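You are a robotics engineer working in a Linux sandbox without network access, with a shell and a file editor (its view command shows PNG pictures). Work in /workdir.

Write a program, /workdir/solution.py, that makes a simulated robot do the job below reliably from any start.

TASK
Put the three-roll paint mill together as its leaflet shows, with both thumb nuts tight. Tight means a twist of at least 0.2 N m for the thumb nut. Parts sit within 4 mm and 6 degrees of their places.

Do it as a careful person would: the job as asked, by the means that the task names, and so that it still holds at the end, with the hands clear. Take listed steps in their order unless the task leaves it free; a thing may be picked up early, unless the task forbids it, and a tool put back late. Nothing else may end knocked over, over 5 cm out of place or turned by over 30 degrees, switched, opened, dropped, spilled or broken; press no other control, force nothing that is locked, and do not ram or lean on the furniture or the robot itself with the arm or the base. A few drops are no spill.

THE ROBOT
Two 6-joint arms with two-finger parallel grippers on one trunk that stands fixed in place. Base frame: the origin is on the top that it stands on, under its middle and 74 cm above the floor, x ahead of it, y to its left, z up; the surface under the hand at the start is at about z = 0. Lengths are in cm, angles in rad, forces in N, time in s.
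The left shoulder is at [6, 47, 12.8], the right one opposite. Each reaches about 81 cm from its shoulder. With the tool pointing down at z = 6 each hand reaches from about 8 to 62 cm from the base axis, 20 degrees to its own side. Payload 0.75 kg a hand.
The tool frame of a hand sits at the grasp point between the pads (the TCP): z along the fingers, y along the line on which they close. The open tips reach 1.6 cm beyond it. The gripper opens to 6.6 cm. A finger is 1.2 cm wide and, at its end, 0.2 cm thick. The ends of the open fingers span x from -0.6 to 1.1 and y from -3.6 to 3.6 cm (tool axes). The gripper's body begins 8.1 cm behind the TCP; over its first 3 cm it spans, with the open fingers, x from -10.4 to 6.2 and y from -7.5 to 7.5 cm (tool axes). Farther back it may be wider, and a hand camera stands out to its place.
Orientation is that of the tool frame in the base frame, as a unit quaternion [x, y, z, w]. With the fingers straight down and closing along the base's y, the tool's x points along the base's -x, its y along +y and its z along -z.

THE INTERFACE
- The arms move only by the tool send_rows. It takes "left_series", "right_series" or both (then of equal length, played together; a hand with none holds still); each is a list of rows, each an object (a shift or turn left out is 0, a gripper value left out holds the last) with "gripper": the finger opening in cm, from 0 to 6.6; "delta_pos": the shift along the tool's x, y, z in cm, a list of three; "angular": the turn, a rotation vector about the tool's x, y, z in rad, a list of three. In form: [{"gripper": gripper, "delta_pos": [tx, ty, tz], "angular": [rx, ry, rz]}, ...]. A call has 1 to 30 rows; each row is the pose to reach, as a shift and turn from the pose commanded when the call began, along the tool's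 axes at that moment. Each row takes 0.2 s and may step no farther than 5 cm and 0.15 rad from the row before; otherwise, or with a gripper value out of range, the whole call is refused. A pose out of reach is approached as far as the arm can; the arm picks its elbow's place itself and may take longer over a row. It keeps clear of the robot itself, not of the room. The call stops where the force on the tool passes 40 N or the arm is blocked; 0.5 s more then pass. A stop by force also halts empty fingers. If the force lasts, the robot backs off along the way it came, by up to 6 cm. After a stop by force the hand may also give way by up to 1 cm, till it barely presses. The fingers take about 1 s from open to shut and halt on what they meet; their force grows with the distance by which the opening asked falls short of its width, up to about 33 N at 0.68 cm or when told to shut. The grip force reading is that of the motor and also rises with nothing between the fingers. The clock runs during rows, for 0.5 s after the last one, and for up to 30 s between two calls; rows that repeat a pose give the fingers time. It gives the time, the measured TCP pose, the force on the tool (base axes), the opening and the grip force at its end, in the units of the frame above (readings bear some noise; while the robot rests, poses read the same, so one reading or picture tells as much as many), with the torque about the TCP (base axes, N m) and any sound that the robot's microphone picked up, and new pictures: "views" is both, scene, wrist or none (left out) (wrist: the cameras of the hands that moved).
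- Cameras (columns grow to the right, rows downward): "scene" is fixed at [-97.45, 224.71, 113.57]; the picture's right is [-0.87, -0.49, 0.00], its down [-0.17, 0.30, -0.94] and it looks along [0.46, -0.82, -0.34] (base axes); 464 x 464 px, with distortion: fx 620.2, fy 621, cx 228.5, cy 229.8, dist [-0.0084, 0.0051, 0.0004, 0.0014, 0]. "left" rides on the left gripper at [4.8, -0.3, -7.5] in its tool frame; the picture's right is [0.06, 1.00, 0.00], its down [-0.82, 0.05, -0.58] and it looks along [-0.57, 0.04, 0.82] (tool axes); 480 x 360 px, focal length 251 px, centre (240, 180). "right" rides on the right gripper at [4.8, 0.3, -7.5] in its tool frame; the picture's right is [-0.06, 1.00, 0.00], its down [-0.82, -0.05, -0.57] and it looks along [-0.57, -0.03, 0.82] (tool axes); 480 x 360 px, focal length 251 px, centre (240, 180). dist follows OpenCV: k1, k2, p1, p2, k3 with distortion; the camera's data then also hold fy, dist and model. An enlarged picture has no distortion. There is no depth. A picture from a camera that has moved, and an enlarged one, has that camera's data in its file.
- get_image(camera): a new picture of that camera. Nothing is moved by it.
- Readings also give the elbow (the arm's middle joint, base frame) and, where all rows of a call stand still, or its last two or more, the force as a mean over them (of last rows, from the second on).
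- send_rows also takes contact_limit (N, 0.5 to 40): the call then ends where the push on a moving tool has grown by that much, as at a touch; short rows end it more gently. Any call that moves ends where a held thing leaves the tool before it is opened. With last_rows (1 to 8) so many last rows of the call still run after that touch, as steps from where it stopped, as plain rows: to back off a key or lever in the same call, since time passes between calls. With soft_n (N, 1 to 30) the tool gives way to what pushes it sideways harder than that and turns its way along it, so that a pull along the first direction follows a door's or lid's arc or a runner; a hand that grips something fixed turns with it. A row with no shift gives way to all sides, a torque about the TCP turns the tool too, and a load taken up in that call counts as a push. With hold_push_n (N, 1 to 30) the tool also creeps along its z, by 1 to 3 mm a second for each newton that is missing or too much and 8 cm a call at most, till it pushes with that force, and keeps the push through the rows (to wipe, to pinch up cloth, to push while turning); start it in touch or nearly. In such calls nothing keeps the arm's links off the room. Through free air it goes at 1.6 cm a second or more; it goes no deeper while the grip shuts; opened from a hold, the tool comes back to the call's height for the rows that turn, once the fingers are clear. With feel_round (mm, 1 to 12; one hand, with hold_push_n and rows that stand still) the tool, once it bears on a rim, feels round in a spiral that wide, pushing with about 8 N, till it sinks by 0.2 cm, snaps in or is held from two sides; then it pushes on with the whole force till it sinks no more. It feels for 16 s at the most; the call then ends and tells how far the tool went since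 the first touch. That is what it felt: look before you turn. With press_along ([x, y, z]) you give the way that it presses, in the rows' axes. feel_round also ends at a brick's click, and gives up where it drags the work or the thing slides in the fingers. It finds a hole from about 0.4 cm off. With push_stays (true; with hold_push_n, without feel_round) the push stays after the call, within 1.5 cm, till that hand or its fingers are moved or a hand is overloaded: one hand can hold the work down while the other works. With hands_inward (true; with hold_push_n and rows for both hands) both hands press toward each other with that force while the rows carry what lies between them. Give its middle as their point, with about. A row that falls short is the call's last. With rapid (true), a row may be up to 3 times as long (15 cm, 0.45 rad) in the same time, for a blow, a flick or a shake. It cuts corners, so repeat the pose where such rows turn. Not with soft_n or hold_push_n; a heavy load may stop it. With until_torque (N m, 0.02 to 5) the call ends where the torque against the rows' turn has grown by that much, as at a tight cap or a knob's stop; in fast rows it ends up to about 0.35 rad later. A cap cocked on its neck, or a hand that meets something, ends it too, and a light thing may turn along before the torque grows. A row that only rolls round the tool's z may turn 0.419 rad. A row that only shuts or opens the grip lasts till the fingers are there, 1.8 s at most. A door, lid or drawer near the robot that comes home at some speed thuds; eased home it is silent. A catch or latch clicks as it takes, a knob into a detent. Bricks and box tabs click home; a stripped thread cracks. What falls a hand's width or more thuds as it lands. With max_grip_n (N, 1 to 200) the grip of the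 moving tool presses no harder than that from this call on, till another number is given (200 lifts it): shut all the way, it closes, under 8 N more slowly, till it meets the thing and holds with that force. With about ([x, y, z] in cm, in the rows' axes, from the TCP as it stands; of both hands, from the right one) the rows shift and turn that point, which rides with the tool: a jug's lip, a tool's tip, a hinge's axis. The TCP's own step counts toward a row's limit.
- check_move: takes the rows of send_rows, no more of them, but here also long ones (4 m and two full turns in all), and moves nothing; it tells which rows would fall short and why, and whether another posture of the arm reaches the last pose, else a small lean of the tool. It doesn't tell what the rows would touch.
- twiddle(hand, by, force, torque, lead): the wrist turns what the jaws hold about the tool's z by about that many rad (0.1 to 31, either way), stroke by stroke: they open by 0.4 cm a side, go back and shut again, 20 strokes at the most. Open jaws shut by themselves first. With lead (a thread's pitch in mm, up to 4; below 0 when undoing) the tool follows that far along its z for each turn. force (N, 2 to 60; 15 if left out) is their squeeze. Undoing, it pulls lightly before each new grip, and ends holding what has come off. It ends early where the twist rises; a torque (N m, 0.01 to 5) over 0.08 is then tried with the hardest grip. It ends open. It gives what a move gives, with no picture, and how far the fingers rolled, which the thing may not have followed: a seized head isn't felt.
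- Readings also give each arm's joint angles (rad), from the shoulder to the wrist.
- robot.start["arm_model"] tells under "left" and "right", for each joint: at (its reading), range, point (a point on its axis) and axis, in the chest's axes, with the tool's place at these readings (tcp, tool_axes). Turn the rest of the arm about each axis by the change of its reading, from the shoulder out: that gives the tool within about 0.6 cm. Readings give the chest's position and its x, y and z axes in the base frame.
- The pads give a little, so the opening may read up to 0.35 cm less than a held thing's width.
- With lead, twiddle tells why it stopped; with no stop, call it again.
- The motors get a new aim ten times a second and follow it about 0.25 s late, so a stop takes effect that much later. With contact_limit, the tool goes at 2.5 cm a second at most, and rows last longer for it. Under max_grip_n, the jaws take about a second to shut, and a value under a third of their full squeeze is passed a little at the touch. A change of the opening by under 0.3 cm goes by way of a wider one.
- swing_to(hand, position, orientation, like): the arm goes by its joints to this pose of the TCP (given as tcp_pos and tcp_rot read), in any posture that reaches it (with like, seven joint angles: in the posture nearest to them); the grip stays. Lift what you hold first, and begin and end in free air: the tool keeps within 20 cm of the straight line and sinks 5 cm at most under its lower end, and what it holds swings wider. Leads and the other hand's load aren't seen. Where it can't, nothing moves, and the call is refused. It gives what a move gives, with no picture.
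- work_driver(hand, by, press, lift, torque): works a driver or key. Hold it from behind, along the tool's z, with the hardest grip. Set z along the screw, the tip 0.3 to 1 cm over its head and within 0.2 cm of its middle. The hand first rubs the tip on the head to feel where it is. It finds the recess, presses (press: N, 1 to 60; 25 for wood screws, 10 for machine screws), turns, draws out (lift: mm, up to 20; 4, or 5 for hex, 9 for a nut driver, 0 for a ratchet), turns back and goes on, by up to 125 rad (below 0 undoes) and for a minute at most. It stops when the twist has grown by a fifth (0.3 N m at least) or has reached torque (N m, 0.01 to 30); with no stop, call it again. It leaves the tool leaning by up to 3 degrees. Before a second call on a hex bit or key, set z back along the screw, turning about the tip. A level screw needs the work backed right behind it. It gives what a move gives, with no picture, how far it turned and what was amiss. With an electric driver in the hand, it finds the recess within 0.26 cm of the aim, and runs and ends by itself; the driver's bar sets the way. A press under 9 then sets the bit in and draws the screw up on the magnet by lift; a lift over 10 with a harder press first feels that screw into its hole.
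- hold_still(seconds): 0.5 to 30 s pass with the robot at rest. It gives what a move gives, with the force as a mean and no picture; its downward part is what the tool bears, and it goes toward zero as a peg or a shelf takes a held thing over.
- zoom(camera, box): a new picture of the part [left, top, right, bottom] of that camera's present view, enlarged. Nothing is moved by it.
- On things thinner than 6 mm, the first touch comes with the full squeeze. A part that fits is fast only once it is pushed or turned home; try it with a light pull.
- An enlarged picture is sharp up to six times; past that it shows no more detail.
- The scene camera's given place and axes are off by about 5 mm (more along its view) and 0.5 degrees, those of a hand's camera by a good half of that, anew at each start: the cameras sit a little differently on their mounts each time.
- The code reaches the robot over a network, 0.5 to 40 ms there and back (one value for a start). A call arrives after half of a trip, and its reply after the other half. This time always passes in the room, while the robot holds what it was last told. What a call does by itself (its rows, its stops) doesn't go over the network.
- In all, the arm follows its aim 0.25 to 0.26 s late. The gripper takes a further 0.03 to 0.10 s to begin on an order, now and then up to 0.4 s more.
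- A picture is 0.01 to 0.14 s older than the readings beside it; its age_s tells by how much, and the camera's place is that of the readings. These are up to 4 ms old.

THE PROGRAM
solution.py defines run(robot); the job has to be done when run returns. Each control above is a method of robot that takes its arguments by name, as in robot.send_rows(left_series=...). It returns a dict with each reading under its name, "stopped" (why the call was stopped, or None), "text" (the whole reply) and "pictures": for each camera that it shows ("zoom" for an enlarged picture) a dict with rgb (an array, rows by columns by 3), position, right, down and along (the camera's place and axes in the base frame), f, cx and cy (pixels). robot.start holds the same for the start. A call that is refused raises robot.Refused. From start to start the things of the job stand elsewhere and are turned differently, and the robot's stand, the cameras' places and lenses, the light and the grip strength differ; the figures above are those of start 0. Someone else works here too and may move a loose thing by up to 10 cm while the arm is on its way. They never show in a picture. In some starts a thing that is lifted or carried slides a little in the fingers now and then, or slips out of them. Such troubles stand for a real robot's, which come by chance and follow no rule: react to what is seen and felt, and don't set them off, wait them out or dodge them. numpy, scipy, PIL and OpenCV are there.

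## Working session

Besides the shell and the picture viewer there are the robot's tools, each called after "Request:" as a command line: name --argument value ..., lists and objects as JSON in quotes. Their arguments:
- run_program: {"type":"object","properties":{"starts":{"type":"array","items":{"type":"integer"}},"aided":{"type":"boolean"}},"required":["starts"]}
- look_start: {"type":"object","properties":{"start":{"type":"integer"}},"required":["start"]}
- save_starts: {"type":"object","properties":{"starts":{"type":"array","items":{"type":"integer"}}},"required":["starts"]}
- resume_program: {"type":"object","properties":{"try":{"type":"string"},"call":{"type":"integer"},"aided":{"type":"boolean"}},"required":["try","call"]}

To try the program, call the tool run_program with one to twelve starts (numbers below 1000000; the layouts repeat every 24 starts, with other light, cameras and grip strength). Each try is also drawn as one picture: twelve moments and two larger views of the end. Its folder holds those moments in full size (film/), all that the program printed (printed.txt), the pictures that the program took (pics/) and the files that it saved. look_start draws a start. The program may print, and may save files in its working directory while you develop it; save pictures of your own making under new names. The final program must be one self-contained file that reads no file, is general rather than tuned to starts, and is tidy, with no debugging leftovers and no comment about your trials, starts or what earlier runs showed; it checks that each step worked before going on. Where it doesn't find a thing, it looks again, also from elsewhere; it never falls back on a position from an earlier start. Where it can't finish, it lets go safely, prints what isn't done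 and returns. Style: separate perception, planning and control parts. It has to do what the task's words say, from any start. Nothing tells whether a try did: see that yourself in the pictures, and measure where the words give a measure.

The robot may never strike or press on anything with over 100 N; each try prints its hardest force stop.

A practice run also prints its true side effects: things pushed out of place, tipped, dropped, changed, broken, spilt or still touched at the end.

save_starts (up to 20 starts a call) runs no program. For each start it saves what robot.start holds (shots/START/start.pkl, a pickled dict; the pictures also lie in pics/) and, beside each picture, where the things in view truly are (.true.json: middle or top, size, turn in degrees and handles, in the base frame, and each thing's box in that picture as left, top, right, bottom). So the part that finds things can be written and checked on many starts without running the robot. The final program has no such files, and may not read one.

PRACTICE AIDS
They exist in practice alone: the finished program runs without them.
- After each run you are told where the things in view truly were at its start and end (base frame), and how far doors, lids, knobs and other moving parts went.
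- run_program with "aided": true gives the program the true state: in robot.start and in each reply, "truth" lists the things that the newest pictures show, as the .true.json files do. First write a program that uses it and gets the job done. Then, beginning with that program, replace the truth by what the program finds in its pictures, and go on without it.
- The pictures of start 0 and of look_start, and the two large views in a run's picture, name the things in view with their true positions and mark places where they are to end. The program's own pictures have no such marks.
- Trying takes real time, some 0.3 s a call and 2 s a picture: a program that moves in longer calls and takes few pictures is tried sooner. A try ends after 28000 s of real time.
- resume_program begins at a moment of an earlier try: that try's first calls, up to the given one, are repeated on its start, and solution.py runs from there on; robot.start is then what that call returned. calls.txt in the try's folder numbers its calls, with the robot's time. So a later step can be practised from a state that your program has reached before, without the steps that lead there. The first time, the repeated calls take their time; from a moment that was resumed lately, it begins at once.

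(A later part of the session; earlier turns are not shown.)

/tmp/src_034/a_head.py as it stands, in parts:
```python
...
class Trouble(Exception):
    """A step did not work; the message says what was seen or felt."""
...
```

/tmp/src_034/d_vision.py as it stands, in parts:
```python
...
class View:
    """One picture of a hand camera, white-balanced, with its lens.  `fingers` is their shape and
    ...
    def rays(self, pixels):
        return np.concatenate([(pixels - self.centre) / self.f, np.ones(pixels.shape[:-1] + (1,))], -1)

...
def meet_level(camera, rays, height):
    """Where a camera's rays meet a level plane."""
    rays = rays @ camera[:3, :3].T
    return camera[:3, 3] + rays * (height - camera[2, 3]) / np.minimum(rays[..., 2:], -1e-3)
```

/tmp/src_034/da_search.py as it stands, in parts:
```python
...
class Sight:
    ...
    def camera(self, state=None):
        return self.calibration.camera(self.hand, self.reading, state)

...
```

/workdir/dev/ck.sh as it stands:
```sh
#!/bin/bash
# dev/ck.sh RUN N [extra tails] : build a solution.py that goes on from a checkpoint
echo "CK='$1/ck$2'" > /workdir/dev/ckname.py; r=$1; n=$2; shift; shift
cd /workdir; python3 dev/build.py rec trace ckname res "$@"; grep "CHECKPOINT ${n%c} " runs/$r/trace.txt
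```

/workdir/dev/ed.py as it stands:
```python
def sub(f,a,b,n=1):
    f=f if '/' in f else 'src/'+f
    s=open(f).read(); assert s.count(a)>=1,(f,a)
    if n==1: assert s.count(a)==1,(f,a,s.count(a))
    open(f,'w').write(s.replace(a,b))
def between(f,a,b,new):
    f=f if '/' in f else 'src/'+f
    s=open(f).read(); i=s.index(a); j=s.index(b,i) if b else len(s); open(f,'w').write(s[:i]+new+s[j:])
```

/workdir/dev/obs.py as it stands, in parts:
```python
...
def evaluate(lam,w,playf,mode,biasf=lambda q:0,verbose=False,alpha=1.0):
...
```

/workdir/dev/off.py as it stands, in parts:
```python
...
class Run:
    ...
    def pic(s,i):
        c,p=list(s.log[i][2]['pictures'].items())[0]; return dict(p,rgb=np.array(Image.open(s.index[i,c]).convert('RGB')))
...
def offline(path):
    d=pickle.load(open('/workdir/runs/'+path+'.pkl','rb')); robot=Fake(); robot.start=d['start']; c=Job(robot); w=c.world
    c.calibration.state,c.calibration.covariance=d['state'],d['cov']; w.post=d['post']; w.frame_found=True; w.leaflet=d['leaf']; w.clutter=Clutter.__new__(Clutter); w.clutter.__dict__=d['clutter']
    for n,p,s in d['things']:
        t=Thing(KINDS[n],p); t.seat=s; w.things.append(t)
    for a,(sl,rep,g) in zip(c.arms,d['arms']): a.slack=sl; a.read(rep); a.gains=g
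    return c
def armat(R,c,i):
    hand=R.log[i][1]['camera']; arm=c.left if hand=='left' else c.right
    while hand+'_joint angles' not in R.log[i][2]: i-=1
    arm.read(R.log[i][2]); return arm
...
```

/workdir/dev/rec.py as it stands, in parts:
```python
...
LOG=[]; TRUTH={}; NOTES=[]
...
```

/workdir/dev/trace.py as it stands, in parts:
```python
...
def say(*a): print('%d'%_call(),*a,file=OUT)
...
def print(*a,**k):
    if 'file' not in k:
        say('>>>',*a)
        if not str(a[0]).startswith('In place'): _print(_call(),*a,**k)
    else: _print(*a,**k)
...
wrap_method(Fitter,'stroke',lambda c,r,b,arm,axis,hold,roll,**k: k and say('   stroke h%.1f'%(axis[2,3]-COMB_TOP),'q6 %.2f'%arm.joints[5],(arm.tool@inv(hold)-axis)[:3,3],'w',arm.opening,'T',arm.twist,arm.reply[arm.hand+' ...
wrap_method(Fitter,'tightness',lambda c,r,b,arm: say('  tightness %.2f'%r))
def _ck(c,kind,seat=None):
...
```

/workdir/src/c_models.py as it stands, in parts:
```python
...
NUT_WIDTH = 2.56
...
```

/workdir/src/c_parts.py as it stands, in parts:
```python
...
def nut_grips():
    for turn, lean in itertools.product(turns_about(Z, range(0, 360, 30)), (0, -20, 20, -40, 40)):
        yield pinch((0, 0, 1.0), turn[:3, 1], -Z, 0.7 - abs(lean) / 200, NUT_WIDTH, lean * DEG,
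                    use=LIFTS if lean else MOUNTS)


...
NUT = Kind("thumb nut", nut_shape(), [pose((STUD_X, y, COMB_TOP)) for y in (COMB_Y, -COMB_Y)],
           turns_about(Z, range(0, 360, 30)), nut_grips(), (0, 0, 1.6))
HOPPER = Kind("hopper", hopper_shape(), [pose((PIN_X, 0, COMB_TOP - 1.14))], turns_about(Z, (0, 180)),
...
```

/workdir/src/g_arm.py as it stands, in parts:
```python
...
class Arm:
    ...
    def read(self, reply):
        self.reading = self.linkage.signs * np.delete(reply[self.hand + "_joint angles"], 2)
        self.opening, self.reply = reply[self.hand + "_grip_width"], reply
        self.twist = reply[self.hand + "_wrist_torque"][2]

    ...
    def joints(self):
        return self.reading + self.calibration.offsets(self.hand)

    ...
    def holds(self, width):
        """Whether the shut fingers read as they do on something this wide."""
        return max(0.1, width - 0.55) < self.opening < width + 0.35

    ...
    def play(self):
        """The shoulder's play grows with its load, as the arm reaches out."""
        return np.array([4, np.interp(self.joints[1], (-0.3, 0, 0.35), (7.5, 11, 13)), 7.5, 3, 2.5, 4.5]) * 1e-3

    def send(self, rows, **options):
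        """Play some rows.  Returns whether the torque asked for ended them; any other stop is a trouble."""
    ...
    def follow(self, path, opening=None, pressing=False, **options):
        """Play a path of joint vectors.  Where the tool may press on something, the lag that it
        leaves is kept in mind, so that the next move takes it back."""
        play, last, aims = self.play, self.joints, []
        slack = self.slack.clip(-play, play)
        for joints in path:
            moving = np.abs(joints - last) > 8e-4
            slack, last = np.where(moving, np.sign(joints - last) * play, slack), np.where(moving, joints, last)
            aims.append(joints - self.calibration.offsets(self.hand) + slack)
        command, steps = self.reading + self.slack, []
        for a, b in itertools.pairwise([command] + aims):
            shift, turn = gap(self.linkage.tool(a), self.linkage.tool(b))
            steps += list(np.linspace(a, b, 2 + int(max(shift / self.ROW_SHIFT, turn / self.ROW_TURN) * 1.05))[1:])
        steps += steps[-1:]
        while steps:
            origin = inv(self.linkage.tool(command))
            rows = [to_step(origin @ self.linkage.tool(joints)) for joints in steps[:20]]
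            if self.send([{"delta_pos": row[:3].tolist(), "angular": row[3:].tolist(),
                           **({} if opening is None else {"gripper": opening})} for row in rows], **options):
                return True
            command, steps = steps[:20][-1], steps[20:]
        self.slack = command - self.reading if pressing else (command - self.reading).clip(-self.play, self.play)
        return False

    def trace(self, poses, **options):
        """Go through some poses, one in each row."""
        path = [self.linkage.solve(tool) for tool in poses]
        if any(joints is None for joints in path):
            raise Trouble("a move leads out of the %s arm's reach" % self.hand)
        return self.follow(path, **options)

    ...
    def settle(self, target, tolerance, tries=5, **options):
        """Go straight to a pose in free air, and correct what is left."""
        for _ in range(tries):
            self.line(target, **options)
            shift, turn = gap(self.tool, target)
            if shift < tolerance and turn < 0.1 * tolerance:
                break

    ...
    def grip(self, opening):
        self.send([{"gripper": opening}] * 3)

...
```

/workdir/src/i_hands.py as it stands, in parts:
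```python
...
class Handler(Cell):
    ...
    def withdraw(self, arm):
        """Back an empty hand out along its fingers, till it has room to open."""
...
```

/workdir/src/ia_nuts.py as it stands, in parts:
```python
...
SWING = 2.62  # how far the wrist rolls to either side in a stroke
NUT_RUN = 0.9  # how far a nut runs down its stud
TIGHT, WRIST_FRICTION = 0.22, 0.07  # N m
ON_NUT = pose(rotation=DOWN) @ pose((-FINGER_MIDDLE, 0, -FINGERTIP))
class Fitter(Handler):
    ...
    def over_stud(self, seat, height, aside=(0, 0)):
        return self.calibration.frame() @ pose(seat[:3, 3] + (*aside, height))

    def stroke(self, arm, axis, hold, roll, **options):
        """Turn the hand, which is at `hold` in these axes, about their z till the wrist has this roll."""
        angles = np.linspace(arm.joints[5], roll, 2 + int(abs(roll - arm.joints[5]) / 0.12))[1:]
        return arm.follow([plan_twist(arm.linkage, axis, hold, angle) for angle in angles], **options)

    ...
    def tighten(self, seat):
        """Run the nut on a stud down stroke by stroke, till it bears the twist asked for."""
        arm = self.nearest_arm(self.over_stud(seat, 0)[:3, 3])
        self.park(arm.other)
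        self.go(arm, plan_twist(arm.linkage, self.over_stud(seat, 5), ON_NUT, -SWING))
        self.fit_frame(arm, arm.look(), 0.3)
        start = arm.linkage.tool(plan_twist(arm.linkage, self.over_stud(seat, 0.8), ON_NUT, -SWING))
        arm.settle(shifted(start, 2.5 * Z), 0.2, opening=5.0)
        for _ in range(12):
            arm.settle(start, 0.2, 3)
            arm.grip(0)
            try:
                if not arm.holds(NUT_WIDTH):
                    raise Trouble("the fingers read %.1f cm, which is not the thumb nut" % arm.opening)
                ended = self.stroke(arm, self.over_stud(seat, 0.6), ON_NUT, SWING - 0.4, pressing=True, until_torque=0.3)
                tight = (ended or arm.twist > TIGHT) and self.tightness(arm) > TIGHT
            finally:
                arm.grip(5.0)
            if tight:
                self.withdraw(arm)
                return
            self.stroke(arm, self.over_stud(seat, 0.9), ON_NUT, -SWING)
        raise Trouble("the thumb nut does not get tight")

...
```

```bash
cd /workdir && cat > /tmp/o3.py <<'EOF'
exec(open('/workdir/dev/obs.py').read().split("if __name__")[0])
def pf(p): return lambda q: np.array([p[0],np.interp(q[1],(-0.3,0.7),(p[1],p[2])),p[3],p[4],p[5],4.5])*1e-3
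base=[4,7.5,12.5,6,2.5,2]
print(base,evaluate(0,1,pf(base),'model'))
for k,d in ((0,1),(0,-1),(1,1.5),(1,-1.5),(2,2),(2,-2),(3,1.5),(3,-1.5),(5,1),(5,-1)):
    p=list(base); p[k]+=d; print(p,evaluate(0,1,pf(p),'model'))
EOF
time python3 /tmp/o3.py
```

```text
[4, 7.5, 12.5, 6, 2.5, 2]  n94 0.21/0.39 | n78 0.25/0.50 | n194 0.14/0.31 | n105 0.17/0.35 | n286 0.14/0.25 | n309 0.16/0.29 |
[5, 7.5, 12.5, 6, 2.5, 2]  n94 0.20/0.40 | n78 0.26/0.52 | n194 0.13/0.31 | n105 0.17/0.35 | n286 0.14/0.25 | n309 0.16/0.29 |
[3, 7.5, 12.5, 6, 2.5, 2]  n94 0.24/0.41 | n78 0.25/0.52 | n194 0.16/0.32 | n105 0.19/0.41 | n286 0.14/0.27 | n309 0.17/0.31 |
[4, 9.0, 12.5, 6, 2.5, 2]  n94 0.21/0.39 | n78 0.26/0.53 | n194 0.13/0.31 | n105 0.18/0.35 | n286 0.14/0.25 | n309 0.17/0.30 |
[4, 6.0, 12.5, 6, 2.5, 2]  n94 0.21/0.39 | n78 0.25/0.49 | n194 0.14/0.32 | n105 0.18/0.36 | n286 0.14/0.26 | n309 0.16/0.28 |
[4, 7.5, 14.5, 6, 2.5, 2]  n94 0.20/0.36 | n78 0.25/0.59 | n194 0.16/0.34 | n105 0.18/0.34 | n286 0.14/0.26 | n309 0.16/0.30 |
[4, 7.5, 10.5, 6, 2.5, 2]  n94 0.23/0.49 | n78 0.27/0.63 | n194 0.19/0.37 | n105 0.20/0.37 | n286 0.15/0.29 | n309 0.17/0.29 |
[4, 7.5, 12.5, 7.5, 2.5, 2]  n94 0.21/0.43 | n78 0.26/0.61 | n194 0.17/0.33 | n105 0.17/0.37 | n286 0.14/0.27 | n309 0.15/0.27 |
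[4, 7.5, 12.5, 4.5, 2.5, 2]  n94 0.22/0.40 | n78 0.25/0.54 | n194 0.14/0.32 | n105 0.19/0.39 | n286 0.15/0.29 | n309 0.18/0.36 |
[4, 7.5, 12.5, 6, 2.5, 3]  n94 0.22/0.39 | n78 0.25/0.50 | n194 0.14/0.32 | n105 0.18/0.36 | n286 0.14/0.26 | n309 0.17/0.30 |
[4, 7.5, 12.5, 6, 2.5, 1]  n94 0.21/0.40 | n78 0.25/0.51 | n194 0.14/0.32 | n105 0.17/0.35 | n286 0.13/0.24 | n309 0.16/0.29 |
real	0m4.601s
user	0m4.667s
sys	0m0.056s
```

```bash
cd /workdir && python3 - <<'EOF'
exec(open('dev/ed.py').read())
sub('g_arm.py','''np.array([4, np.interp(self.joints[1], (-0.3, 0, 0.35), (7.5, 11, 13)), 7.5, 3, 2.5, 4.5]) * 1e-3''','''np.array([4.5, np.interp(self.joints[1], (-0.3, 0.7), (7.5, 13)), 6, 2.5, 2, 4.5]) * 1e-3''')
sub('g_arm.py','''self.slack = command - self.reading if pressing else (command - self.reading).clip(-self.play, self.play)''','''self.slack = command - self.reading if pressing else slack''')
EOF
grep -n "stroke h0.6\|tightness\|STOP\|>>>" runs/036_start10/trace.txt | cut -c1-150 | head -60; for r in 034_start0 034_start2 034_start9 034_start16 036_start1 036_start3; do echo $r; grep "stroke h0.6\|tightness" runs/$r/trace.txt | awk '{for(i=1;i<=NF;i++){if($i=="T")printf "%s ",$(i+1); if($i=="tightness")printf "[%s] ",$(i+1)}}END{print ""}'; done
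```

```text
40:161 >>> In place: two-gear roll
63:217 >>> In place: brass-gear roll
125:320 >>> In place: black-gear roll
153:381 >>> In place: bearing comb
179:432 >>> In place: bearing comb
192:469 >>> Trouble: stopped in row 2 (right hand): the held thing left the tool
198:498 >>> Trouble: stopped in row 6 (left hand): the held thing left the tool
205:521 >>> Trouble: the thumb nut does not show where it was
238:631    stroke h0.6 q6 2.21 [ 0.04 -0.01  0.3 ] w 2.43 T 0.1 [3.5, -7.2, -0.2]
239:640    stroke h0.6 q6 2.21 [-0.04  0.04  0.07] w 2.28 T 0.09 [4.6, -9.9, 2.6]
240:649    stroke h0.6 q6 2.21 [0.12 0.04 0.22] w 2.28 T 0.14 [2.2, -5.8, 0.0]
241:658    stroke h0.6 q6 2.22 [0.03 0.   0.01] w 2.28 T 0.1 [5.6, -10.4, 1.4]
242:667    stroke h0.6 q6 2.21 [-0.06  0.02 -0.16] w 2.28 T 0.09 [3.9, -10.2, -0.7]
243:676    stroke h0.6 q6 2.22 [ 0.02 -0.    0.09] w 2.28 T 0.11 [5.0, -8.6, 0.1]
244:685    stroke h0.6 q6 2.21 [-0.13  0.07  0.11] w 2.46 T 0.17 [2.9, -7.9, -3.1]
245:695 >>> Trouble: stopped in row 9 (left hand): the held thing left the tool
246:695 >>> 5, in assemble
256:695 >>> cpu 55
034_start0
[0.37] [0.37] 
034_start2
[0.02] [0.28] [0.30] 
034_start9
[0.25] [0.01] [0.33] 
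034_start16
[0.36] [0.27] 
036_start1
0.11 0.11 0.09 0.1 0.09 0.08 -0.21 [0.41] 0.07 0.07 0.08 0.07 0.04 0.13 -0.29 [0.47] 
036_start3
0.07 0.09 0.13 0.06 0.1 0.11 -0.14 [0.42] 0.14 0.11 0.1 0.13 0.07 0.11 -0.12 [0.45] 
```

```bash
cd /workdir && python3 - <<'EOF'
exec(open('dev/ed.py').read())
between('ia_nuts.py','        for _ in range(12):\n            arm.settle(start',None,'''        for _ in range(14):
            arm.settle(start, 0.2, 3)
            arm.grip(0)
            try:
                if not arm.holds(NUT_WIDTH):
                    raise Trouble("the fingers read %.1f cm, which is not the thumb nut" % arm.opening)
                tight = self.tightness(arm) > TIGHT
                if not tight:
                    self.stroke(arm, self.over_stud(seat, 0.6), ON_NUT, SWING - 0.2, pressing=True, until_torque=0.15)
            finally:
                arm.grip(5.0)
            if tight:
                self.withdraw(arm)
                return
            self.stroke(arm, self.over_stud(seat, 0.9), ON_NUT, -SWING)
        raise Trouble("the thumb nut does not get tight")

    def tightness(self, arm):
        """The twist that the nut bears while the hand turns on in small steps, less the wrist's friction."""
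        twists = []
        for _ in range(5):
            arm.send([{"angular": [0, 0, 0.05]}] * 3)
            twists.append(arm.twist)
        return np.median(twists) - WRIST_FRICTION
''')
sub('ia_nuts.py','TIGHT, WRIST_FRICTION = 0.22, 0.07','TIGHT, WRIST_FRICTION = 0.21, 0.07')
sub('c_parts.py','nut_grips(), (0, 0, 1.6))','nut_grips(), (0, 0, 2.5))')
sub('dev/trace.py',"say('  tightness %.2f'%r))","say('  tightness %.2f'%r,[x[2][arm.hand+'_wrist_torque'][2] for x in LOG[-5:]]))")
EOF
cat dev/res.py; sh dev/ck.sh 036_start10 5; sed -n 1,60p runs/036_start5/trace.txt | cut -c1-190
```

```text
@recorded
def run(robot):
    c=restore(robot,CK); c.finish()
432 CHECKPOINT 5 call 432
66 SURVEY [('crank', [34.0, -34.0, 5.0]), ('two-g', [35.0, 18.0, 3.0]), ('brass', [12.0, -1.0, 2.0]), ('black', [52.0, 14.0, 2.0]), ('apron', [34.0, -41.0, 1.0]), ('hoppe', [45.0, -19.0, 2.0
66 CHECKPOINT 0 call 66
66 CHECKPOINT 0 call 66
73   refind two-gear roll True m0.58 [35.17 17.73  3.26] y-89 moved 0.2 true [34.9, 17.5, 3.4] y-90 t0
73 TAKE two-gear roll left slant 0 at [ 0.   0.4 -0.7] open 5.4 cost 0.7 out [[0.0, 0.0, 5.0]]
77    measure s0.62 n458 d[0.06 0.   0.11] [ 0.7 -0.   0.1] a0.59 [35.23 17.74  3.37] y-89 true [34.9, 17.5, 3.4] y-90 t0
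81    measure s0.65 n414 d[-0.02 -0.04  0.02] [-0.5 -0.   0. ] a0.08 [35.2  17.7   3.39] y-89 true [34.9, 17.5, 3.4] y-90 t0
88 >>> Trouble: the fingers read 1.8 cm, which is not the two-gear roll
99   refind two-gear roll True m0.69 [38.86 17.81  3.19] y-90 moved 6.6 true [38.5, 17.6, 3.4] y-90 t130
99 TAKE two-gear roll left slant 30 at [ 0.35  0.4  -0.61] open 6.0 cost 2.6 out [[0.0, 0.0, 5.0]]
104    measure s0.58 n477 d[0.11 0.01 0.18] [ 1.  -0.1  0.8] a0.50 [38.97 17.82  3.37] y-89 true [38.5, 17.6, 3.4] y-90 t130
109    measure s0.63 n410 d[-0.05  0.03 -0.  ] [-0.7  0.  -0.5] a0.01 [38.91 17.85  3.37] y-89 true [38.5, 17.6, 3.4] y-90 t130
117     unsettled 0.15 [-0.03 -0.15  0.28] [-0.92  0.25  1.99  0.69  0.68  0.15]
118 >>> Trouble: the fingers read 4.7 cm, which is not the two-gear roll
132   refind two-gear roll True m0.61 [38.79 17.82  3.24] y-89 moved 0.2 true [38.5, 17.7, 3.4] y-90 t131
132 TAKE two-gear roll right slant 47 at [ 0.28  0.83 -0.48] open 6.0 cost 0.9 out [[0.0, 0.0, 5.0]]
138    measure s0.48 n356 d[-0.26  0.13  0.12] [0.1 0.  0.2] a0.84 [38.52 17.95  3.36] y-89 true [38.5, 17.7, 3.4] y-90 t131
144    measure s0.58 n413 d[ 0.01 -0.15 -0.03] [-0.3  0.  -0.1] a0.36 [38.53 17.8   3.32] y-89 true [38.5, 17.7, 3.4] y-90 t131
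150     unsettled 0.15 [ 0.   -0.09 -0.3 ] [ 1.14  0.93  0.89 -0.2   0.53 -0.48]
155     unsettled 0.15 [0.05 0.02 0.41] [ 1.14  1.01  0.75 -0.17  0.58 -0.51]
156 >>> Trouble: the fingers read 4.7 cm, which is not the two-gear roll
173   refind two-gear roll True m0.61 [38.8  17.53  3.28] y-89 moved 0.7 true [38.5, 17.4, 3.4] y-90 t127
173 TAKE two-gear roll left slant 0 at [ 0.   2.8 -0.7] open 6.0 cost 1.0 out [[0.0, 0.0, 5.0]]
177    measure s0.71 n325 d[ 0.06 -0.19  0.09] [ 0.8 -0.1  0.1] a0.55 [38.87 17.33  3.37] y-89 true [38.5, 17.4, 3.4] y-90 t127
182    measure s0.64 n365 d[0.05 0.   0.04] [ 0.4 -0.1 -0. ] a0.43 [38.92 17.34  3.41] y-89 true [38.5, 17.4, 3.4] y-90 t127
192    held s0.52 n149 d[0.01 0.05 0.01] [-1.2  0.  -0.2] w 3.95 [38.76 17.59  7.94] y-89 true [38.4, 17.6, 8.0] y-90 t128
192  SET DOWN [14.   14.    2.72]
196    held s0.49 n153 d[-0.02  0.06 -0.15] [ 1.4  0.  -0.2] w 3.95 [14.26 14.16  7.62] y-30 true [13.9, 13.8, 7.7] y-30 t127
198     push [0.   0.   1.02] -> [-0.13  0.07  0.88] [-1.7, 0.2, -0.8]
199     push [ 0.08 -0.04 -0.02] -> [-0.01  0.07 -0.15] [-0.5, -1.0, 1.6]
200     push [ 0.09 -0.09 -1.05] -> [ 0.17  0.01 -0.42] [-0.9, 4.9, 24.9]
201     push [-0.02 -0.09 -1.32] -> [ 0.08 -0.1  -0.5 ] [1.3, 7.9, 24.0]
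212   refind two-gear roll True m0.62 [14.02 14.08  2.3 ] y-30 moved 0.2 true [13.7, 13.6, 2.2] y-30 t127
212 TAKE two-gear roll left slant 3 at [ 0.   0.4 -0.7] open 6.0 cost 0.0 out [[0.0, 0.0, 5.0]]
216    measure s0.66 n436 d[-0.08 -0.03  0.03] [0.3 0.1 0. ] a0.18 [14.   14.    2.33] y-30 true [13.7, 13.6, 2.2] y-30 t127
220    measure s0.68 n408 d[-0.01  0.   -0.05] [-0.4 -0.  -0. ] a-0.14 [13.99 13.99  2.28] y-30 true [13.7, 13.6, 2.2] y-30 t127
228    held s0.61 n187 d[-0.02 -0.14 -0.16] [-2.   0.  -0.2] w 3.95 [14.02 14.07  6.72] y-30 true [13.7, 13.7, 6.8] y-30 t126
231    held s0.46 n217 d[-0.01  0.06  0.14] [1.3 0.  0.1] w 3.95 [33.35 -4.19 13.99] y-89 true [33.2, -4.4, 14.0] y-89 t112
231    frame True s0.77 n220 d[-0.06  0.02  0.  ] [ 0.1 -0.1 -0. ]
237    held s0.58 n232 d[ 0. -0. -0.] [0.4 0.  0. ] w 3.95 [33.73 -3.92 13.53] y-89 true [33.4, -4.2, 13.5] y-90 t111
237    frame True s0.85 n174 d[0.1  0.01 0.05] [-0.1 -0.1  0. ]
237  SEAT short 0.0 [-1.16  0.81  0.6   0.24  1.63  0.44]
240     push [0.   0.   5.58] -> [-0.05  0.09  5.65] [8.3, -17.9, -1.5]
241     push [ 0.03 -0.06  5.1 ] -> [-0.05 -0.19  5.53] [0.5, 0.0, -3.7]
242     push [0.06 0.06 4.98] -> [-0.14  0.01  5.02] [2.0, -5.7, -1.1]
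243     push [0.14 0.06 4.47] -> [-0.02  0.03  4.28] [1.2, -3.5, -2.0]
244     push [0.15 0.04 3.73] -> [-0.15 -0.    3.72] [8.6, -17.8, -1.6]
245     push [0.24 0.04 3.17] -> [-0.01  0.19  2.54] [5.1, -10.2, -1.9]
246     push [ 0.25 -0.07  1.99] -> [0.   0.03 2.19] [-5.1, 7.8, -4.9]
247     push [ 0.25 -0.09  1.64] -> [ 0.04 -0.11  2.08] [-1.4, 1.1, -0.7]
249     rub [ 0.22 -0.03  1.45] -> [-0.14  0.03  1.35] [8.2, -15.9, -3.9]
250    held s0.69 n229 d[ 0.01 -0.    0.01] [ 0.1 -0.  -0. ] w 3.95 [33.46 -3.74  8.52] y-90 true [33.4, -4.0, 8.6] y-90 t111
251     push [-0.14  0.03  0.81] -> [-0.01  0.27  0.45] [5.7, -8.8, -3.1]
252     push [-0.22 -0.11 -0.1 ] -> [-0.03  0.08  0.39] [-5.2, 11.7, -5.2]
254     rub [-0.28 -0.14 -0.24] -> [-0.01 -0.02  0.13] [9.8, -16.4, -3.1]
255    held s0.71 n216 d[ 0.   -0.1  -0.02] [0.6 0.  0. ] w 3.95 [33.6  -3.89  7.27] y-89 true [33.4, -4.1, 7.4] y-90 t111
256     push [-0.   -0.12 -0.44] -> [-0.05 -0.12  0.18] [6.6, -14.4, -2.4]
257    held s0.75 n204 d[-0.    0.01 -0.  ] [0.7 0.  0. ] w 3.95 [33.55 -3.88  7.34] y-89 true [33.4, -4.1, 7.3] y-90 t110
257    misfit left 0.18 across 0.12 angle 0.2
265    frame True s0.81 n532 d[-0.05 -0.01 -0.  ] [-0.1 -0.1  0.1]
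```

Request:
resume_program --try "036_start10" --call 432 --aided true

```text
start 10: the program ran to its end; ended at 1084 s after 230 calls; force stops 0; side effects: none; picture: runs/038_start10/film.png
truly, at the start (base frame, cm): two-gear roll middle [43.0, 26.2, 2.3], turned 167.0 degrees; brass-gear roll middle [20.4, 13.5, 2.3], turned 78.0 degrees; black-gear roll middle [34.8, -2.4, 3.2], turned 12.0 degrees; bearing comb middle [40.2, -36.7, 1.9], turned -14.0 degrees; bearing comb middle [33.3, -48.4, 1.9], turned -104.0 degrees; steel hopper middle [42.2, -21.4, 2.0], turned 19.0 degrees; steel apron chute middle [63.1, -39.4, 0.9], turned 138.0 degrees; roll mill crank middle [33.4, -34.0, 5.1], turned 90.0 degrees; thumb nut middle [49.6, -30.2, 0.8], turned -77.0 degrees; thumb nut middle [25.2, -38.3, 0.8], turned 168.0 degrees; steel barrel middle [33.4, 40.5, 3.1], turned -90.0 degrees; brass screw cap middle [24.4, 41.0, 0.8], turned 90.0 degrees; piston middle [32.4, 32.5, 4.1], turned -90.0 degrees; palm knob middle [23.9, 34.0, 1.2], turned 90.0 degrees; brass nozzle middle [23.9, 69.2, 2.9], turned -90.0 degrees; leaflet middle [59.8, 53.0, 13.3], turned -90.0 degrees
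truly, at the end (base frame, cm): two-gear roll middle [33.4, -4.0, 7.3], turned -90.0 degrees; brass-gear roll middle [37.5, -4.5, 7.3], turned -90.0 degrees; black-gear roll middle [29.3, -3.3, 7.3], turned -90.0 degrees; bearing comb middle [33.4, 1.6, 9.8], turned -91.0 degrees; bearing comb middle [33.4, -9.5, 9.8], turned -89.0 degrees; steel hopper middle [42.2, -21.4, 2.0], turned 19.0 degrees; steel apron chute middle [63.1, -39.4, 0.9], turned 138.0 degrees; roll mill crank middle [33.4, -34.0, 5.1], turned 90.0 degrees; thumb nut middle [31.3, 1.6, 11.3], turned -147.0 degrees; thumb nut middle [25.2, -38.3, 0.8], turned 168.0 degrees; leaflet middle [64.5, -2.1, 13.3], turned -87.0 degrees; piston middle [32.4, 32.5, 4.1], turned -90.0 degrees; palm knob middle [23.9, 34.0, 1.2], turned 90.0 degrees; steel barrel middle [33.4, 40.5, 3.1], turned -90.0 degrees; brass screw cap middle [24.4, 41.0, 0.8], turned 90.0 degrees
600 Trouble: stopped in row 11 (left hand): the held thing left the tool
620 Trouble: stopped in row 11 (left hand): the held thing left the tool
641 Trouble: stopped in row 19 (left hand): the held thing left the tool
662 Trouble: stopped in row 15 (left hand): the held thing left the tool
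662 K); c.finish()
                         ~~~~~~~~^^
  File "solution.py", line 2262, in finish
    self.persist(self.fill, kind, seat)
    ~~~~~~~~~~~~^^^^^^^^^^^^^^^^^^^^^^^
  File "solution.py", line 2251, in persist
    raise Trouble("giving up after %d attempts" % self.ATTEMPTS)
<run_path>.Trouble: giving up after 4 attempts

662 cpu 4
```

```bash
cd /workdir && cat dev/v.py dev/why.py; python3 dev/v.py 036_start5 71 76 80 103 108 176
```

```text
exec(open('/workdir/dev/off.py').read())
R=Run(sys.argv[1]); calls=[int(a) for a in sys.argv[2:]]
calls=[max(i for i,c in R.index if i<=k) for k in calls]
show(R,calls,cols=min(3,len(calls)))
exec(open('/workdir/dev/plan_all.py').read())
def why(c,arm,th,g,op=None):
    w=c.world; tool=th.place@g.tool; q=arm.linkage.solve(tool,0.06)
    if q is None: return 'reach'
    room=Room(w,arm,op or g.width+0.9,without=[th]); corner,elbow,wrist,t=arm.linkage.chain(q)
    P=apply(t,room.points); L=room.link_points(arm.linkage,corner,elbow,wrist)
    names={k.shape:k.name for k in LEAFLET_ORDER}; names.update({FRAME:'frame',LEAFLET:'leaf',WALLS:'wall',POST:'post',TRUNK:'trunk',ARM_BASE:'base'})
    d=[(round(s.distance(apply(i,P),4).min(),2),names[s],room.points[s.distance(apply(i,P),4).argmin()].round(1).tolist()) for s,i,_ in room.obstacles]+[(round((s.distance(apply(i,L),9)-room.LINK_RADII).min(),2),'L'+names[s],0) for s,i,_ in room.obstacles]+[(round(w.clutter.distance(P).min(),2),'clutter',0)]
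    return min(d)
if __name__=='__main__':
    c,w,T=surveyed('4')
    print(w.leaflet[:3,3],w.calibration.state[:3])
    for k in LEAFLET_ORDER[:5]:
        for th,seat in zip(w.loose(k),k.seats): th.seat=seat
    th=w.loose(HOPPER)[0]; print(th.place[:3,3],heading(th.place)/DEG)
    for arm in c.arms:
        for g in HOPPER.grips: print(arm.hand,round(g.cost,2),why(c,arm,th,g))
```

```bash
cd /workdir && cut -c1-170 runs/038_start10/trace.txt | grep -v "frame\|measure" | head -70; python3 - <<'EOF'
import pickle
log,_=pickle.load(open('/workdir/runs/038_start10/log.pkl','rb'))
for i,(n,kw,r) in enumerate(log):
    if 575<=i+432<=622 and n=='send_rows': print(i+432,len(kw['left_series']),r['left_grip_width'],r['left_gripper_force'],r['left_wrist_torque'][2],r['left_joint angles'][6],r['left_tcp_pos'],(r['stopped'] or '')[:40])
EOF
```

```text
432 CHECKPOINT 5 call 432
432 CHECKPOINT 5 call 432
438   refind thumb nut True m0.78 [ 49.07 -30.11   0.91] y-90 moved 0.3 true [49.6, -30.2, 0.8] y-77 t0
438    misfit left -10.22 across 36.68 angle 0.7
438 TAKE thumb nut right slant 0 at [0.  0.  0.3] open 4.5600000000000005 cost 0.1 out [[0.0, 0.0, 5.0]]
457    held s0.78 n82 d[-0.04 -0.07 -0.01] [ 0.  -0.1 -0. ] w 2.46 [ 48.9  -30.22   5.85] y-89 true [49.4, -30.2, 5.7] y-77 t0
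462    held s0.80 n78 d[-0.01 -0.01 -0.07] [-0.2  0.2  0. ] w 2.31 [31.14  1.83 17.24] y-120 true [31.5, 1.8, 17.3] y-130 t2
465    held s0.82 n75 d[-0.   -0.02 -0.01] [-0.4  0.3  0. ] w 2.31 [30.81  1.59 13.68] y-120 true [31.4, 1.5, 13.8] y-129 t0
467    held s0.80 n77 d[ 0. -0.  0.] [-0.1  0.1  0. ] w 2.31 [30.83  1.83 13.6 ] y-116 true [31.4, 1.7, 13.7] y-126 t1
471    stroke h0.8 q6 -2.62 [0.08 0.02 0.17] w 2.31 T -0.05 [2.9, 5.5, 6.5]
472    stroke h0.2 q6 -2.62 [ 0.1  -0.03  0.72] w 2.31 T -0.02 [6.4, 11.6, 5.4]
475    stroke h0.4 q6 2.62 [-0.    0.03  0.37] w 2.28 T 0.1 [1.3, 2.1, -3.2]
488    misfit left 0.87 across 0.04 angle 0.6
503   tightness 0.04 [0.13, 0.11, 0.11, 0.13, 0.11]
506    stroke h0.6 q6 2.43 [-0.07 -0.01 -0.06] w 2.28 T 0.13 [4.2, -8.7, -3.8]
517   tightness 0.03 [0.11, 0.11, 0.1, 0.1, 0.06]
520    stroke h0.6 q6 2.44 [ 0.04 -0.06  0.2 ] w 2.46 T 0.1 [5.7, -9.3, 0.1]
531   tightness 0.05 [0.12, 0.11, 0.14, 0.1, 0.12]
534    stroke h0.6 q6 2.44 [-0.14  0.06  0.09] w 2.28 T 0.04 [4.2, -7.6, 1.2]
545   tightness 0.05 [0.12, 0.13, 0.1, 0.08, 0.18]
548    stroke h0.6 q6 2.43 [-0.    0.02  0.09] w 2.46 T 0.09 [5.6, -9.4, 1.0]
559   tightness 0.06 [0.15, 0.13, 0.14, 0.11, 0.13]
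562    stroke h0.6 q6 2.43 [-0.12  0.02  0.05] w 2.28 T 0.13 [1.9, -4.4, 0.9]
574   tightness 0.03 [0.07, 0.11, 0.08, 0.12, 0.1]
577    stroke h0.6 q6 2.43 [ 0.02 -0.06  0.1 ] w 2.43 T 0.09 [6.4, -10.0, 1.1]
588   tightness 0.04 [0.09, 0.13, 0.11, 0.11, 0.12]
589    STOP stopped in row 17 (left hand): the torque grew by the amount [4.7, -5.8, 5.4]
589    stroke h0.6 q6 -0.48 [ 0.09 -0.11  0.07] w 2.28 T -0.28 [4.7, -5.8, 5.4]
598   tightness 0.17 [0.28, 0.27, 0.24, 0.2, 0.17]
600 >>> Trouble: stopped in row 11 (left hand): the held thing left the tool
607    misfit left 0.21 across 0.07 angle 0.8
618   tightness 0.15 [0.22, 0.29, 0.25, 0.12, 0.16]
620 >>> Trouble: stopped in row 11 (left hand): the held thing left the tool
628    misfit left 0.16 across 0.04 angle 0.6
639   tightness 0.18 [0.28, 0.26, 0.25, 0.22, 0.19]
641 >>> Trouble: stopped in row 19 (left hand): the held thing left the tool
649    misfit left 0.21 across 0.08 angle 0.7
660   tightness 0.16 [0.28, 0.25, 0.23, 0.21, 0.15]
662 >>> Trouble: stopped in row 15 (left hand): the held thing left the tool
662 >>> K); c.finish()
                         ~~~~~~~~^^
  File "solution.py", line 2262, in finish
    self.persist(self.fill, kind, seat)
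    ~~~~~~~~~~~~^^^^^^^^^^^^^^^^^^^^^^^
  File "solution.py", line 2251, in persist
    raise Trouble("giving up after %d attempts" % self.ATTEMPTS)
<run_path>.Trouble: giving up after 4 attempts

662 >>> cpu 4
575 20 2.46 24.9 0.12 0.051 [31.19, 1.14, 13.16] 
576 20 2.43 25.2 0.09 -2.292 [30.59, 1.56, 13.11] 
577 2 2.43 25.3 0.09 -2.412 [30.6, 1.6, 13.11] 
578 3 5.04 0.1 0.05 -2.417 [30.59, 1.63, 13.1] 
579 20 5.04 0.1 -0.05 -0.073 [30.91, 1.03, 13.14] 
580 20 5.04 0.0 -0.05 2.274 [30.91, 1.84, 13.08] 
581 4 5.04 0.1 -0.07 2.628 [30.71, 1.87, 13.14] 
582 2 5.04 0.1 -0.06 2.634 [30.87, 1.99, 13.19] 
583 3 2.37 24.8 -0.04 2.635 [30.97, 1.92, 13.11] 
584 3 2.37 25.3 0.09 2.597 [30.99, 1.92, 13.11] 
585 3 2.37 24.9 0.13 2.546 [31.01, 1.91, 13.11] 
586 3 2.37 25.1 0.11 2.503 [31.02, 1.92, 13.12] 
587 3 2.37 24.4 0.11 2.45 [31.04, 1.92, 13.11] 
588 3 2.37 24.9 0.12 2.4 [31.06, 1.92, 13.11] 
589 20 2.28 24.6 -0.28 0.497 [31.39, 1.2, 13.04] stopped in row 17 (left hand): the torqu
590 3 4.98 0.1 -0.07 0.501 [31.34, 1.17, 13.04] 
591 19 4.98 0.1 -0.09 2.641 [30.98, 2.01, 13.04] 
592 2 4.98 0.0 0.07 2.641 [30.87, 1.92, 13.18] 
593 3 2.43 24.9 0.09 2.641 [30.98, 1.84, 13.33] 
594 3 2.43 25.3 0.28 2.597 [30.99, 1.83, 13.34] 
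595 3 2.46 25.0 0.27 2.55 [31.01, 1.83, 13.35] 
596 3 2.46 24.6 0.24 2.498 [31.03, 1.84, 13.36] 
597 3 2.46 24.9 0.2 2.445 [31.04, 1.87, 13.36] 
598 3 2.46 25.2 0.17 2.395 [31.06, 1.88, 13.37] 
599 20 0.0 17.5 -0.04 1.363 [32.96, 2.54, 13.14] stopped in row 11 (left hand): the held 
600 3 5.01 0.0 -0.07 1.368 [33.01, 2.48, 12.94] 
601 3 5.01 0.1 -0.07 1.368 [32.98, 2.54, 15.2] 
602 3 6.6 0.1 -0.08 1.368 [33.08, 2.52, 15.22] Traceback (most recent call last):
  File "<stdin>", line 4, in <module>
KeyError: 'left_series'
```

View /tmp/m0.png

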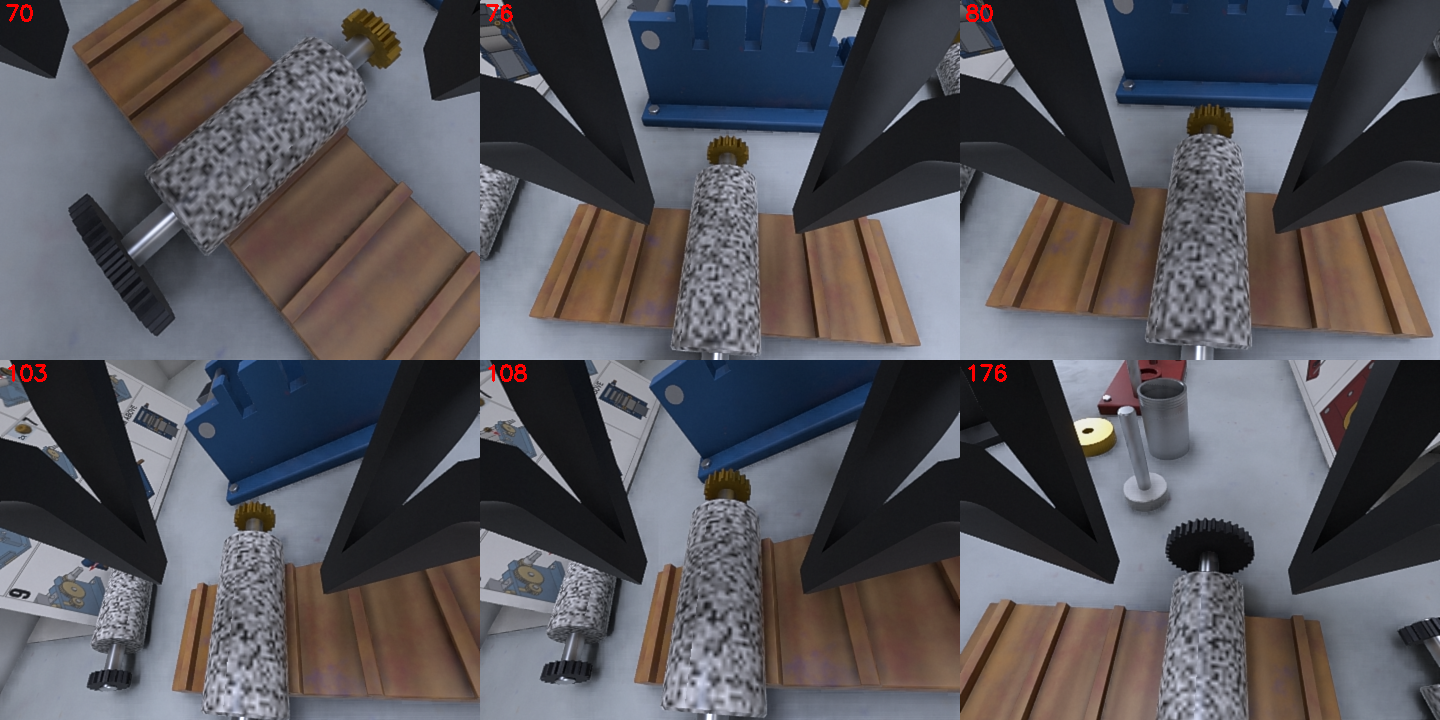

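```bash
cd /workdir && python3 - <<'EOF'
exec(open('dev/ed.py').read())
between('ia_nuts.py','                tight = self.tightness(arm) > TIGHT\n','            finally:','''                ended = self.stroke(arm, self.over_stud(seat, 0.6), ON_NUT, SWING - 0.2, pressing=True, until_torque=0.15)
                tight = ended and self.tightness(arm) > TIGHT
''')
between('ia_nuts.py','    def tightness',None,'''    def tightness(self, arm):
        """Turn on in small steps, till the nut is well past tight or the fingers have slid from one of
        its flats to the next.  Returns the twist that it bore twice, less the wrist's friction."""
        twists = [0, 0]
        while twists[-2] < 1.5 * TIGHT and len(twists) < 18 and arm.joints[5] < SWING:
            arm.send([{"angular": [0, 0, 0.05]}] * 3)
            twists = sorted(twists + [arm.twist - WRIST_FRICTION])
        return twists[-2]
''')
sub('dev/trace.py',"[x[2][arm.hand+'_wrist_torque'][2] for x in LOG[-5:]]))","[(x[2][arm.hand+'_wrist_torque'][2],x[2][arm.hand+'_grip_width']) for x in LOG[b:]]),lambda c,arm: len(LOG))")
EOF
sh dev/ck.sh 036_start10 5
cat > /tmp/r1.py <<'EOF'
exec(open('/workdir/dev/off.py').read())
R=Run('036_start5'); c=offline('036_start5/ck0')
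def cam(i):
    arm=armat(R,c,i); return c.calibration.camera(arm.hand,arm.reading), View(R.pic(i),arm.gains)
for i,pts in ((76,[(95,205),(400,220),(50,317),(438,345),(112,206),(78,318),(160,208),(137,321),(337,337),(348,337),(416,343),(428,343)]),(70,[(73,48),(228,240),(283,318),(293,322),(402,183),(412,188),(130,118),(122,112),(243,28),(340,128)])):
    C,v=cam(i); px=np.array([479,359])-np.array(pts,float)
    for h in (1.3,1.8): print(i,h,meet_level(C,v.rays(px),h)[:,:2].round(1).tolist())
print(c.calibration.state[:3])
EOF
python3 /tmp/r1.py; sed -n 1,40p dev/cal_parts.py
```

```text
432 CHECKPOINT 5 call 432
76 1.3 [[45.9, 14.4], [24.6, 14.1], [45.5, 21.4], [24.8, 21.3], [44.6, 14.4], [44.0, 21.3], [41.2, 14.3], [40.7, 21.2], [30.0, 21.3], [29.4, 21.2], [25.9, 21.3], [25.3, 21.2]]
76 1.8 [[45.5, 14.6], [25.0, 14.4], [45.2, 21.4], [25.2, 21.3], [44.3, 14.6], [43.7, 21.4], [41.0, 14.6], [40.5, 21.3], [30.1, 21.3], [29.6, 21.3], [26.2, 21.3], [25.6, 21.3]]
70 1.3 [[45.4, 21.3], [33.3, 21.2], [29.8, 21.4], [29.5, 21.2], [30.0, 13.9], [29.6, 13.8], [40.4, 21.2], [40.9, 21.4], [40.5, 14.0], [33.5, 14.1]]
70 1.8 [[45.1, 21.4], [33.2, 21.2], [29.8, 21.4], [29.5, 21.2], [30.0, 14.1], [29.6, 14.0], [40.2, 21.3], [40.7, 21.4], [40.3, 14.2], [33.4, 14.3]]
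[33.62 -3.8   0.  ]
for f in ('src/a_head.py','src/b_solids.py','src/d_vision.py','dev/shapes0.py','dev/tools.py'): exec(open('/workdir/'+f).read())
log=pickle.load(open('runs/006_start0/log.pkl','rb'))
def mk(shape,W,tags,others=lambda p:[]):
    shots=[]
    for tag in tags:
        pic=stitch(log,tag); C=campose(pic); g=inv(C)@W; cov=carry(spread(0.4,3),inv(g))+spread(0.05,0.5)
        small=dict(pic); small['rgb']=cv2.resize(pic['rgb'],None,fx=0.25,fy=0.25,interpolation=cv2.INTER_AREA)
        for k in('f','cx','cy'): small[k]=pic[k]/4
        v=View(small); e=Edges(shape,g,v,others(g)); sh,sc=e.slide(30)
        c=v.project(apply(g,shape.centre)); a,b=unit(v.rays(c)),unit(v.rays(c+sh))
        st=pose(rotation=rot(np.cross(a,b)))@g
        f=fit_shape(shape,g,cov,[v],others(st),start=st,reaches=(5,3)); views=tiles(log,tag)
        f=fit_shape(shape,g,cov,views,others(f.place),start=f.place,reaches=(12,8))
        print(tag,sh,round(sc,2),round(f.score,2),end='; ')
        shots.append(dict(views=views,place=f.place,guess=g,cov=cov,big=View(pic),others=others(f.place)))
    print(); return shots
def W(c,yaw,off): return pose(c,rot(Z*np.radians(yaw+90)))@pose(off)
ims=[]
def do(make,P,fixed,w,tags,show,reaches=(14,8,5),**kw):
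    P=jitter(P); shots=mk(make(P),w,tags,**kw)
    for r in reaches:
        P=calibrate(make,P,[k for k in P if k not in fixed],shots,reach=r,iters=2) if r==reaches[-1] else quiet(make,P,fixed,shots,r)
    for k in show: ims.append(draw(shots[k]['big'],[(make(P),shots[k]['place'])],shots[k]['others']))
    return P,shots
def quiet(make,P,fixed,shots,r):
    import io,contextlib
    with contextlib.redirect_stdout(io.StringIO()): return calibrate(make,P,[k for k in P if k not in fixed],shots,reach=r,iters=2)
which=sys.argv[1]
if which=='a':
    do(comb_shape,COMB0,['hl','z1'],W([46.4,-25.5,0],-5,[0,0,0]),['comb0','comb1','comb2'],[1,2])
    do(hopper_shape,dict(HOPPER0,e0=1.1,e1=1.4,hl=4.4),['el','t','h'],W([33.6,-22.6,0],-108,[0,0,0]),['hop0','hop1','hop2'],[0,1])
    do(chute_shape,CHUTE0,['pl','zp'],W([45,-43,0],86,[3.1,0,0]),['chute0','chute1','chute2','chute3'],[0,3])
else:
    do(lambda P:roll_shape(P,('big',BLACK),('small',BRASS)),ROLL0,['r','se'],W([34.9,17.5,3.4],-90,[0,0,0]),['two0','two1','two2'],[0])
    do(lambda P:roll_shape(P,('small',BLACK),None),ROLL0,['r','big'],W([20.3,23.2,2.0],-116,[0,-0.55,0]),['blk0','blk1'],[0])
    P,sh=do(crank_shape,CRANK0,['r'],pose([33.4,-31.6,7.25]),['crank0','crank1','crank2','crank3'],[0,2],others=lambda g:[(post_shape(POST0),g@pose([0,0,-7.25]))])
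    do(post_shape,POST0,['y0'],pose([33.4,-31.6,0]),['crank0','crank1','crank2','crank3'],[0,3],others=lambda g:[(crank_shape(P),g@pose([0,0,7.25]))])
save(ims,3,scale=0.6)
```

Request:
resume_program --try "036_start10" --call 432 --aided true

```text
start 10: the program ran to its end; ended at 1230 s after 289 calls; force stops 0; side effects: none; picture: runs/039_start10/film.png
truly, at the start (base frame, cm): two-gear roll middle [43.0, 26.2, 2.3], turned 167.0 degrees; brass-gear roll middle [20.4, 13.5, 2.3], turned 78.0 degrees; black-gear roll middle [34.8, -2.4, 3.2], turned 12.0 degrees; bearing comb middle [40.2, -36.7, 1.9], turned -14.0 degrees; bearing comb middle [33.3, -48.4, 1.9], turned -104.0 degrees; steel hopper middle [42.2, -21.4, 2.0], turned 19.0 degrees; steel apron chute middle [63.1, -39.4, 0.9], turned 138.0 degrees; roll mill crank middle [33.4, -34.0, 5.1], turned 90.0 degrees; thumb nut middle [49.6, -30.2, 0.8], turned -77.0 degrees; thumb nut middle [25.2, -38.3, 0.8], turned 168.0 degrees; steel barrel middle [33.4, 40.5, 3.1], turned -90.0 degrees; brass screw cap middle [24.4, 41.0, 0.8], turned 90.0 degrees; piston middle [32.4, 32.5, 4.1], turned -90.0 degrees; palm knob middle [23.9, 34.0, 1.2], turned 90.0 degrees; brass nozzle middle [23.9, 69.2, 2.9], turned -90.0 degrees; leaflet middle [59.8, 53.0, 13.3], turned -90.0 degrees
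truly, at the end (base frame, cm): two-gear roll middle [33.4, -4.0, 7.3], turned -90.0 degrees; brass-gear roll middle [37.5, -4.5, 7.3], turned -90.0 degrees; black-gear roll middle [29.3, -3.3, 7.3], turned -90.0 degrees; bearing comb middle [33.4, 1.6, 9.8], turned -91.0 degrees; bearing comb middle [33.4, -9.5, 9.8], turned -89.0 degrees; steel hopper middle [42.2, -21.4, 2.0], turned 19.0 degrees; steel apron chute middle [63.1, -39.4, 0.9], turned 138.0 degrees; roll mill crank middle [33.4, -34.0, 5.1], turned 90.0 degrees; thumb nut middle [31.3, 1.6, 11.3], turned -127.0 degrees; thumb nut middle [23.4, -37.0, 1.2], turned -116.0 degrees; steel barrel middle [33.4, 40.5, 3.1], turned -90.0 degrees; brass screw cap middle [24.4, 41.0, 0.8], turned 90.0 degrees; piston middle [32.4, 32.5, 4.1], turned -90.0 degrees; palm knob middle [23.9, 34.0, 1.2], turned 90.0 degrees; leaflet middle [59.8, 53.0, 13.3], turned -90.0 degrees
594 Trouble: the fingers read 0.0 cm, which is not the thumb nut
595 Trouble: stopped in row 2 (right hand): the held thing left the tool
615 Trouble: the thumb nut is not where it was
721 Trouble: no thumb nut is to be seen
721 K); c.finish()
                         ~~~~~~~~^^
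  File "solution.py", line 2262, in finish
    self.persist(self.fill, kind, seat)
    ~~~~~~~~~~~~^^^^^^^^^^^^^^^^^^^^^^^
  File "solution.py", line 2251, in persist
    raise Trouble("giving up after %d attempts" % self.ATTEMPTS)
<run_path>.Trouble: giving up after 4 attempts

721 cpu 26
```

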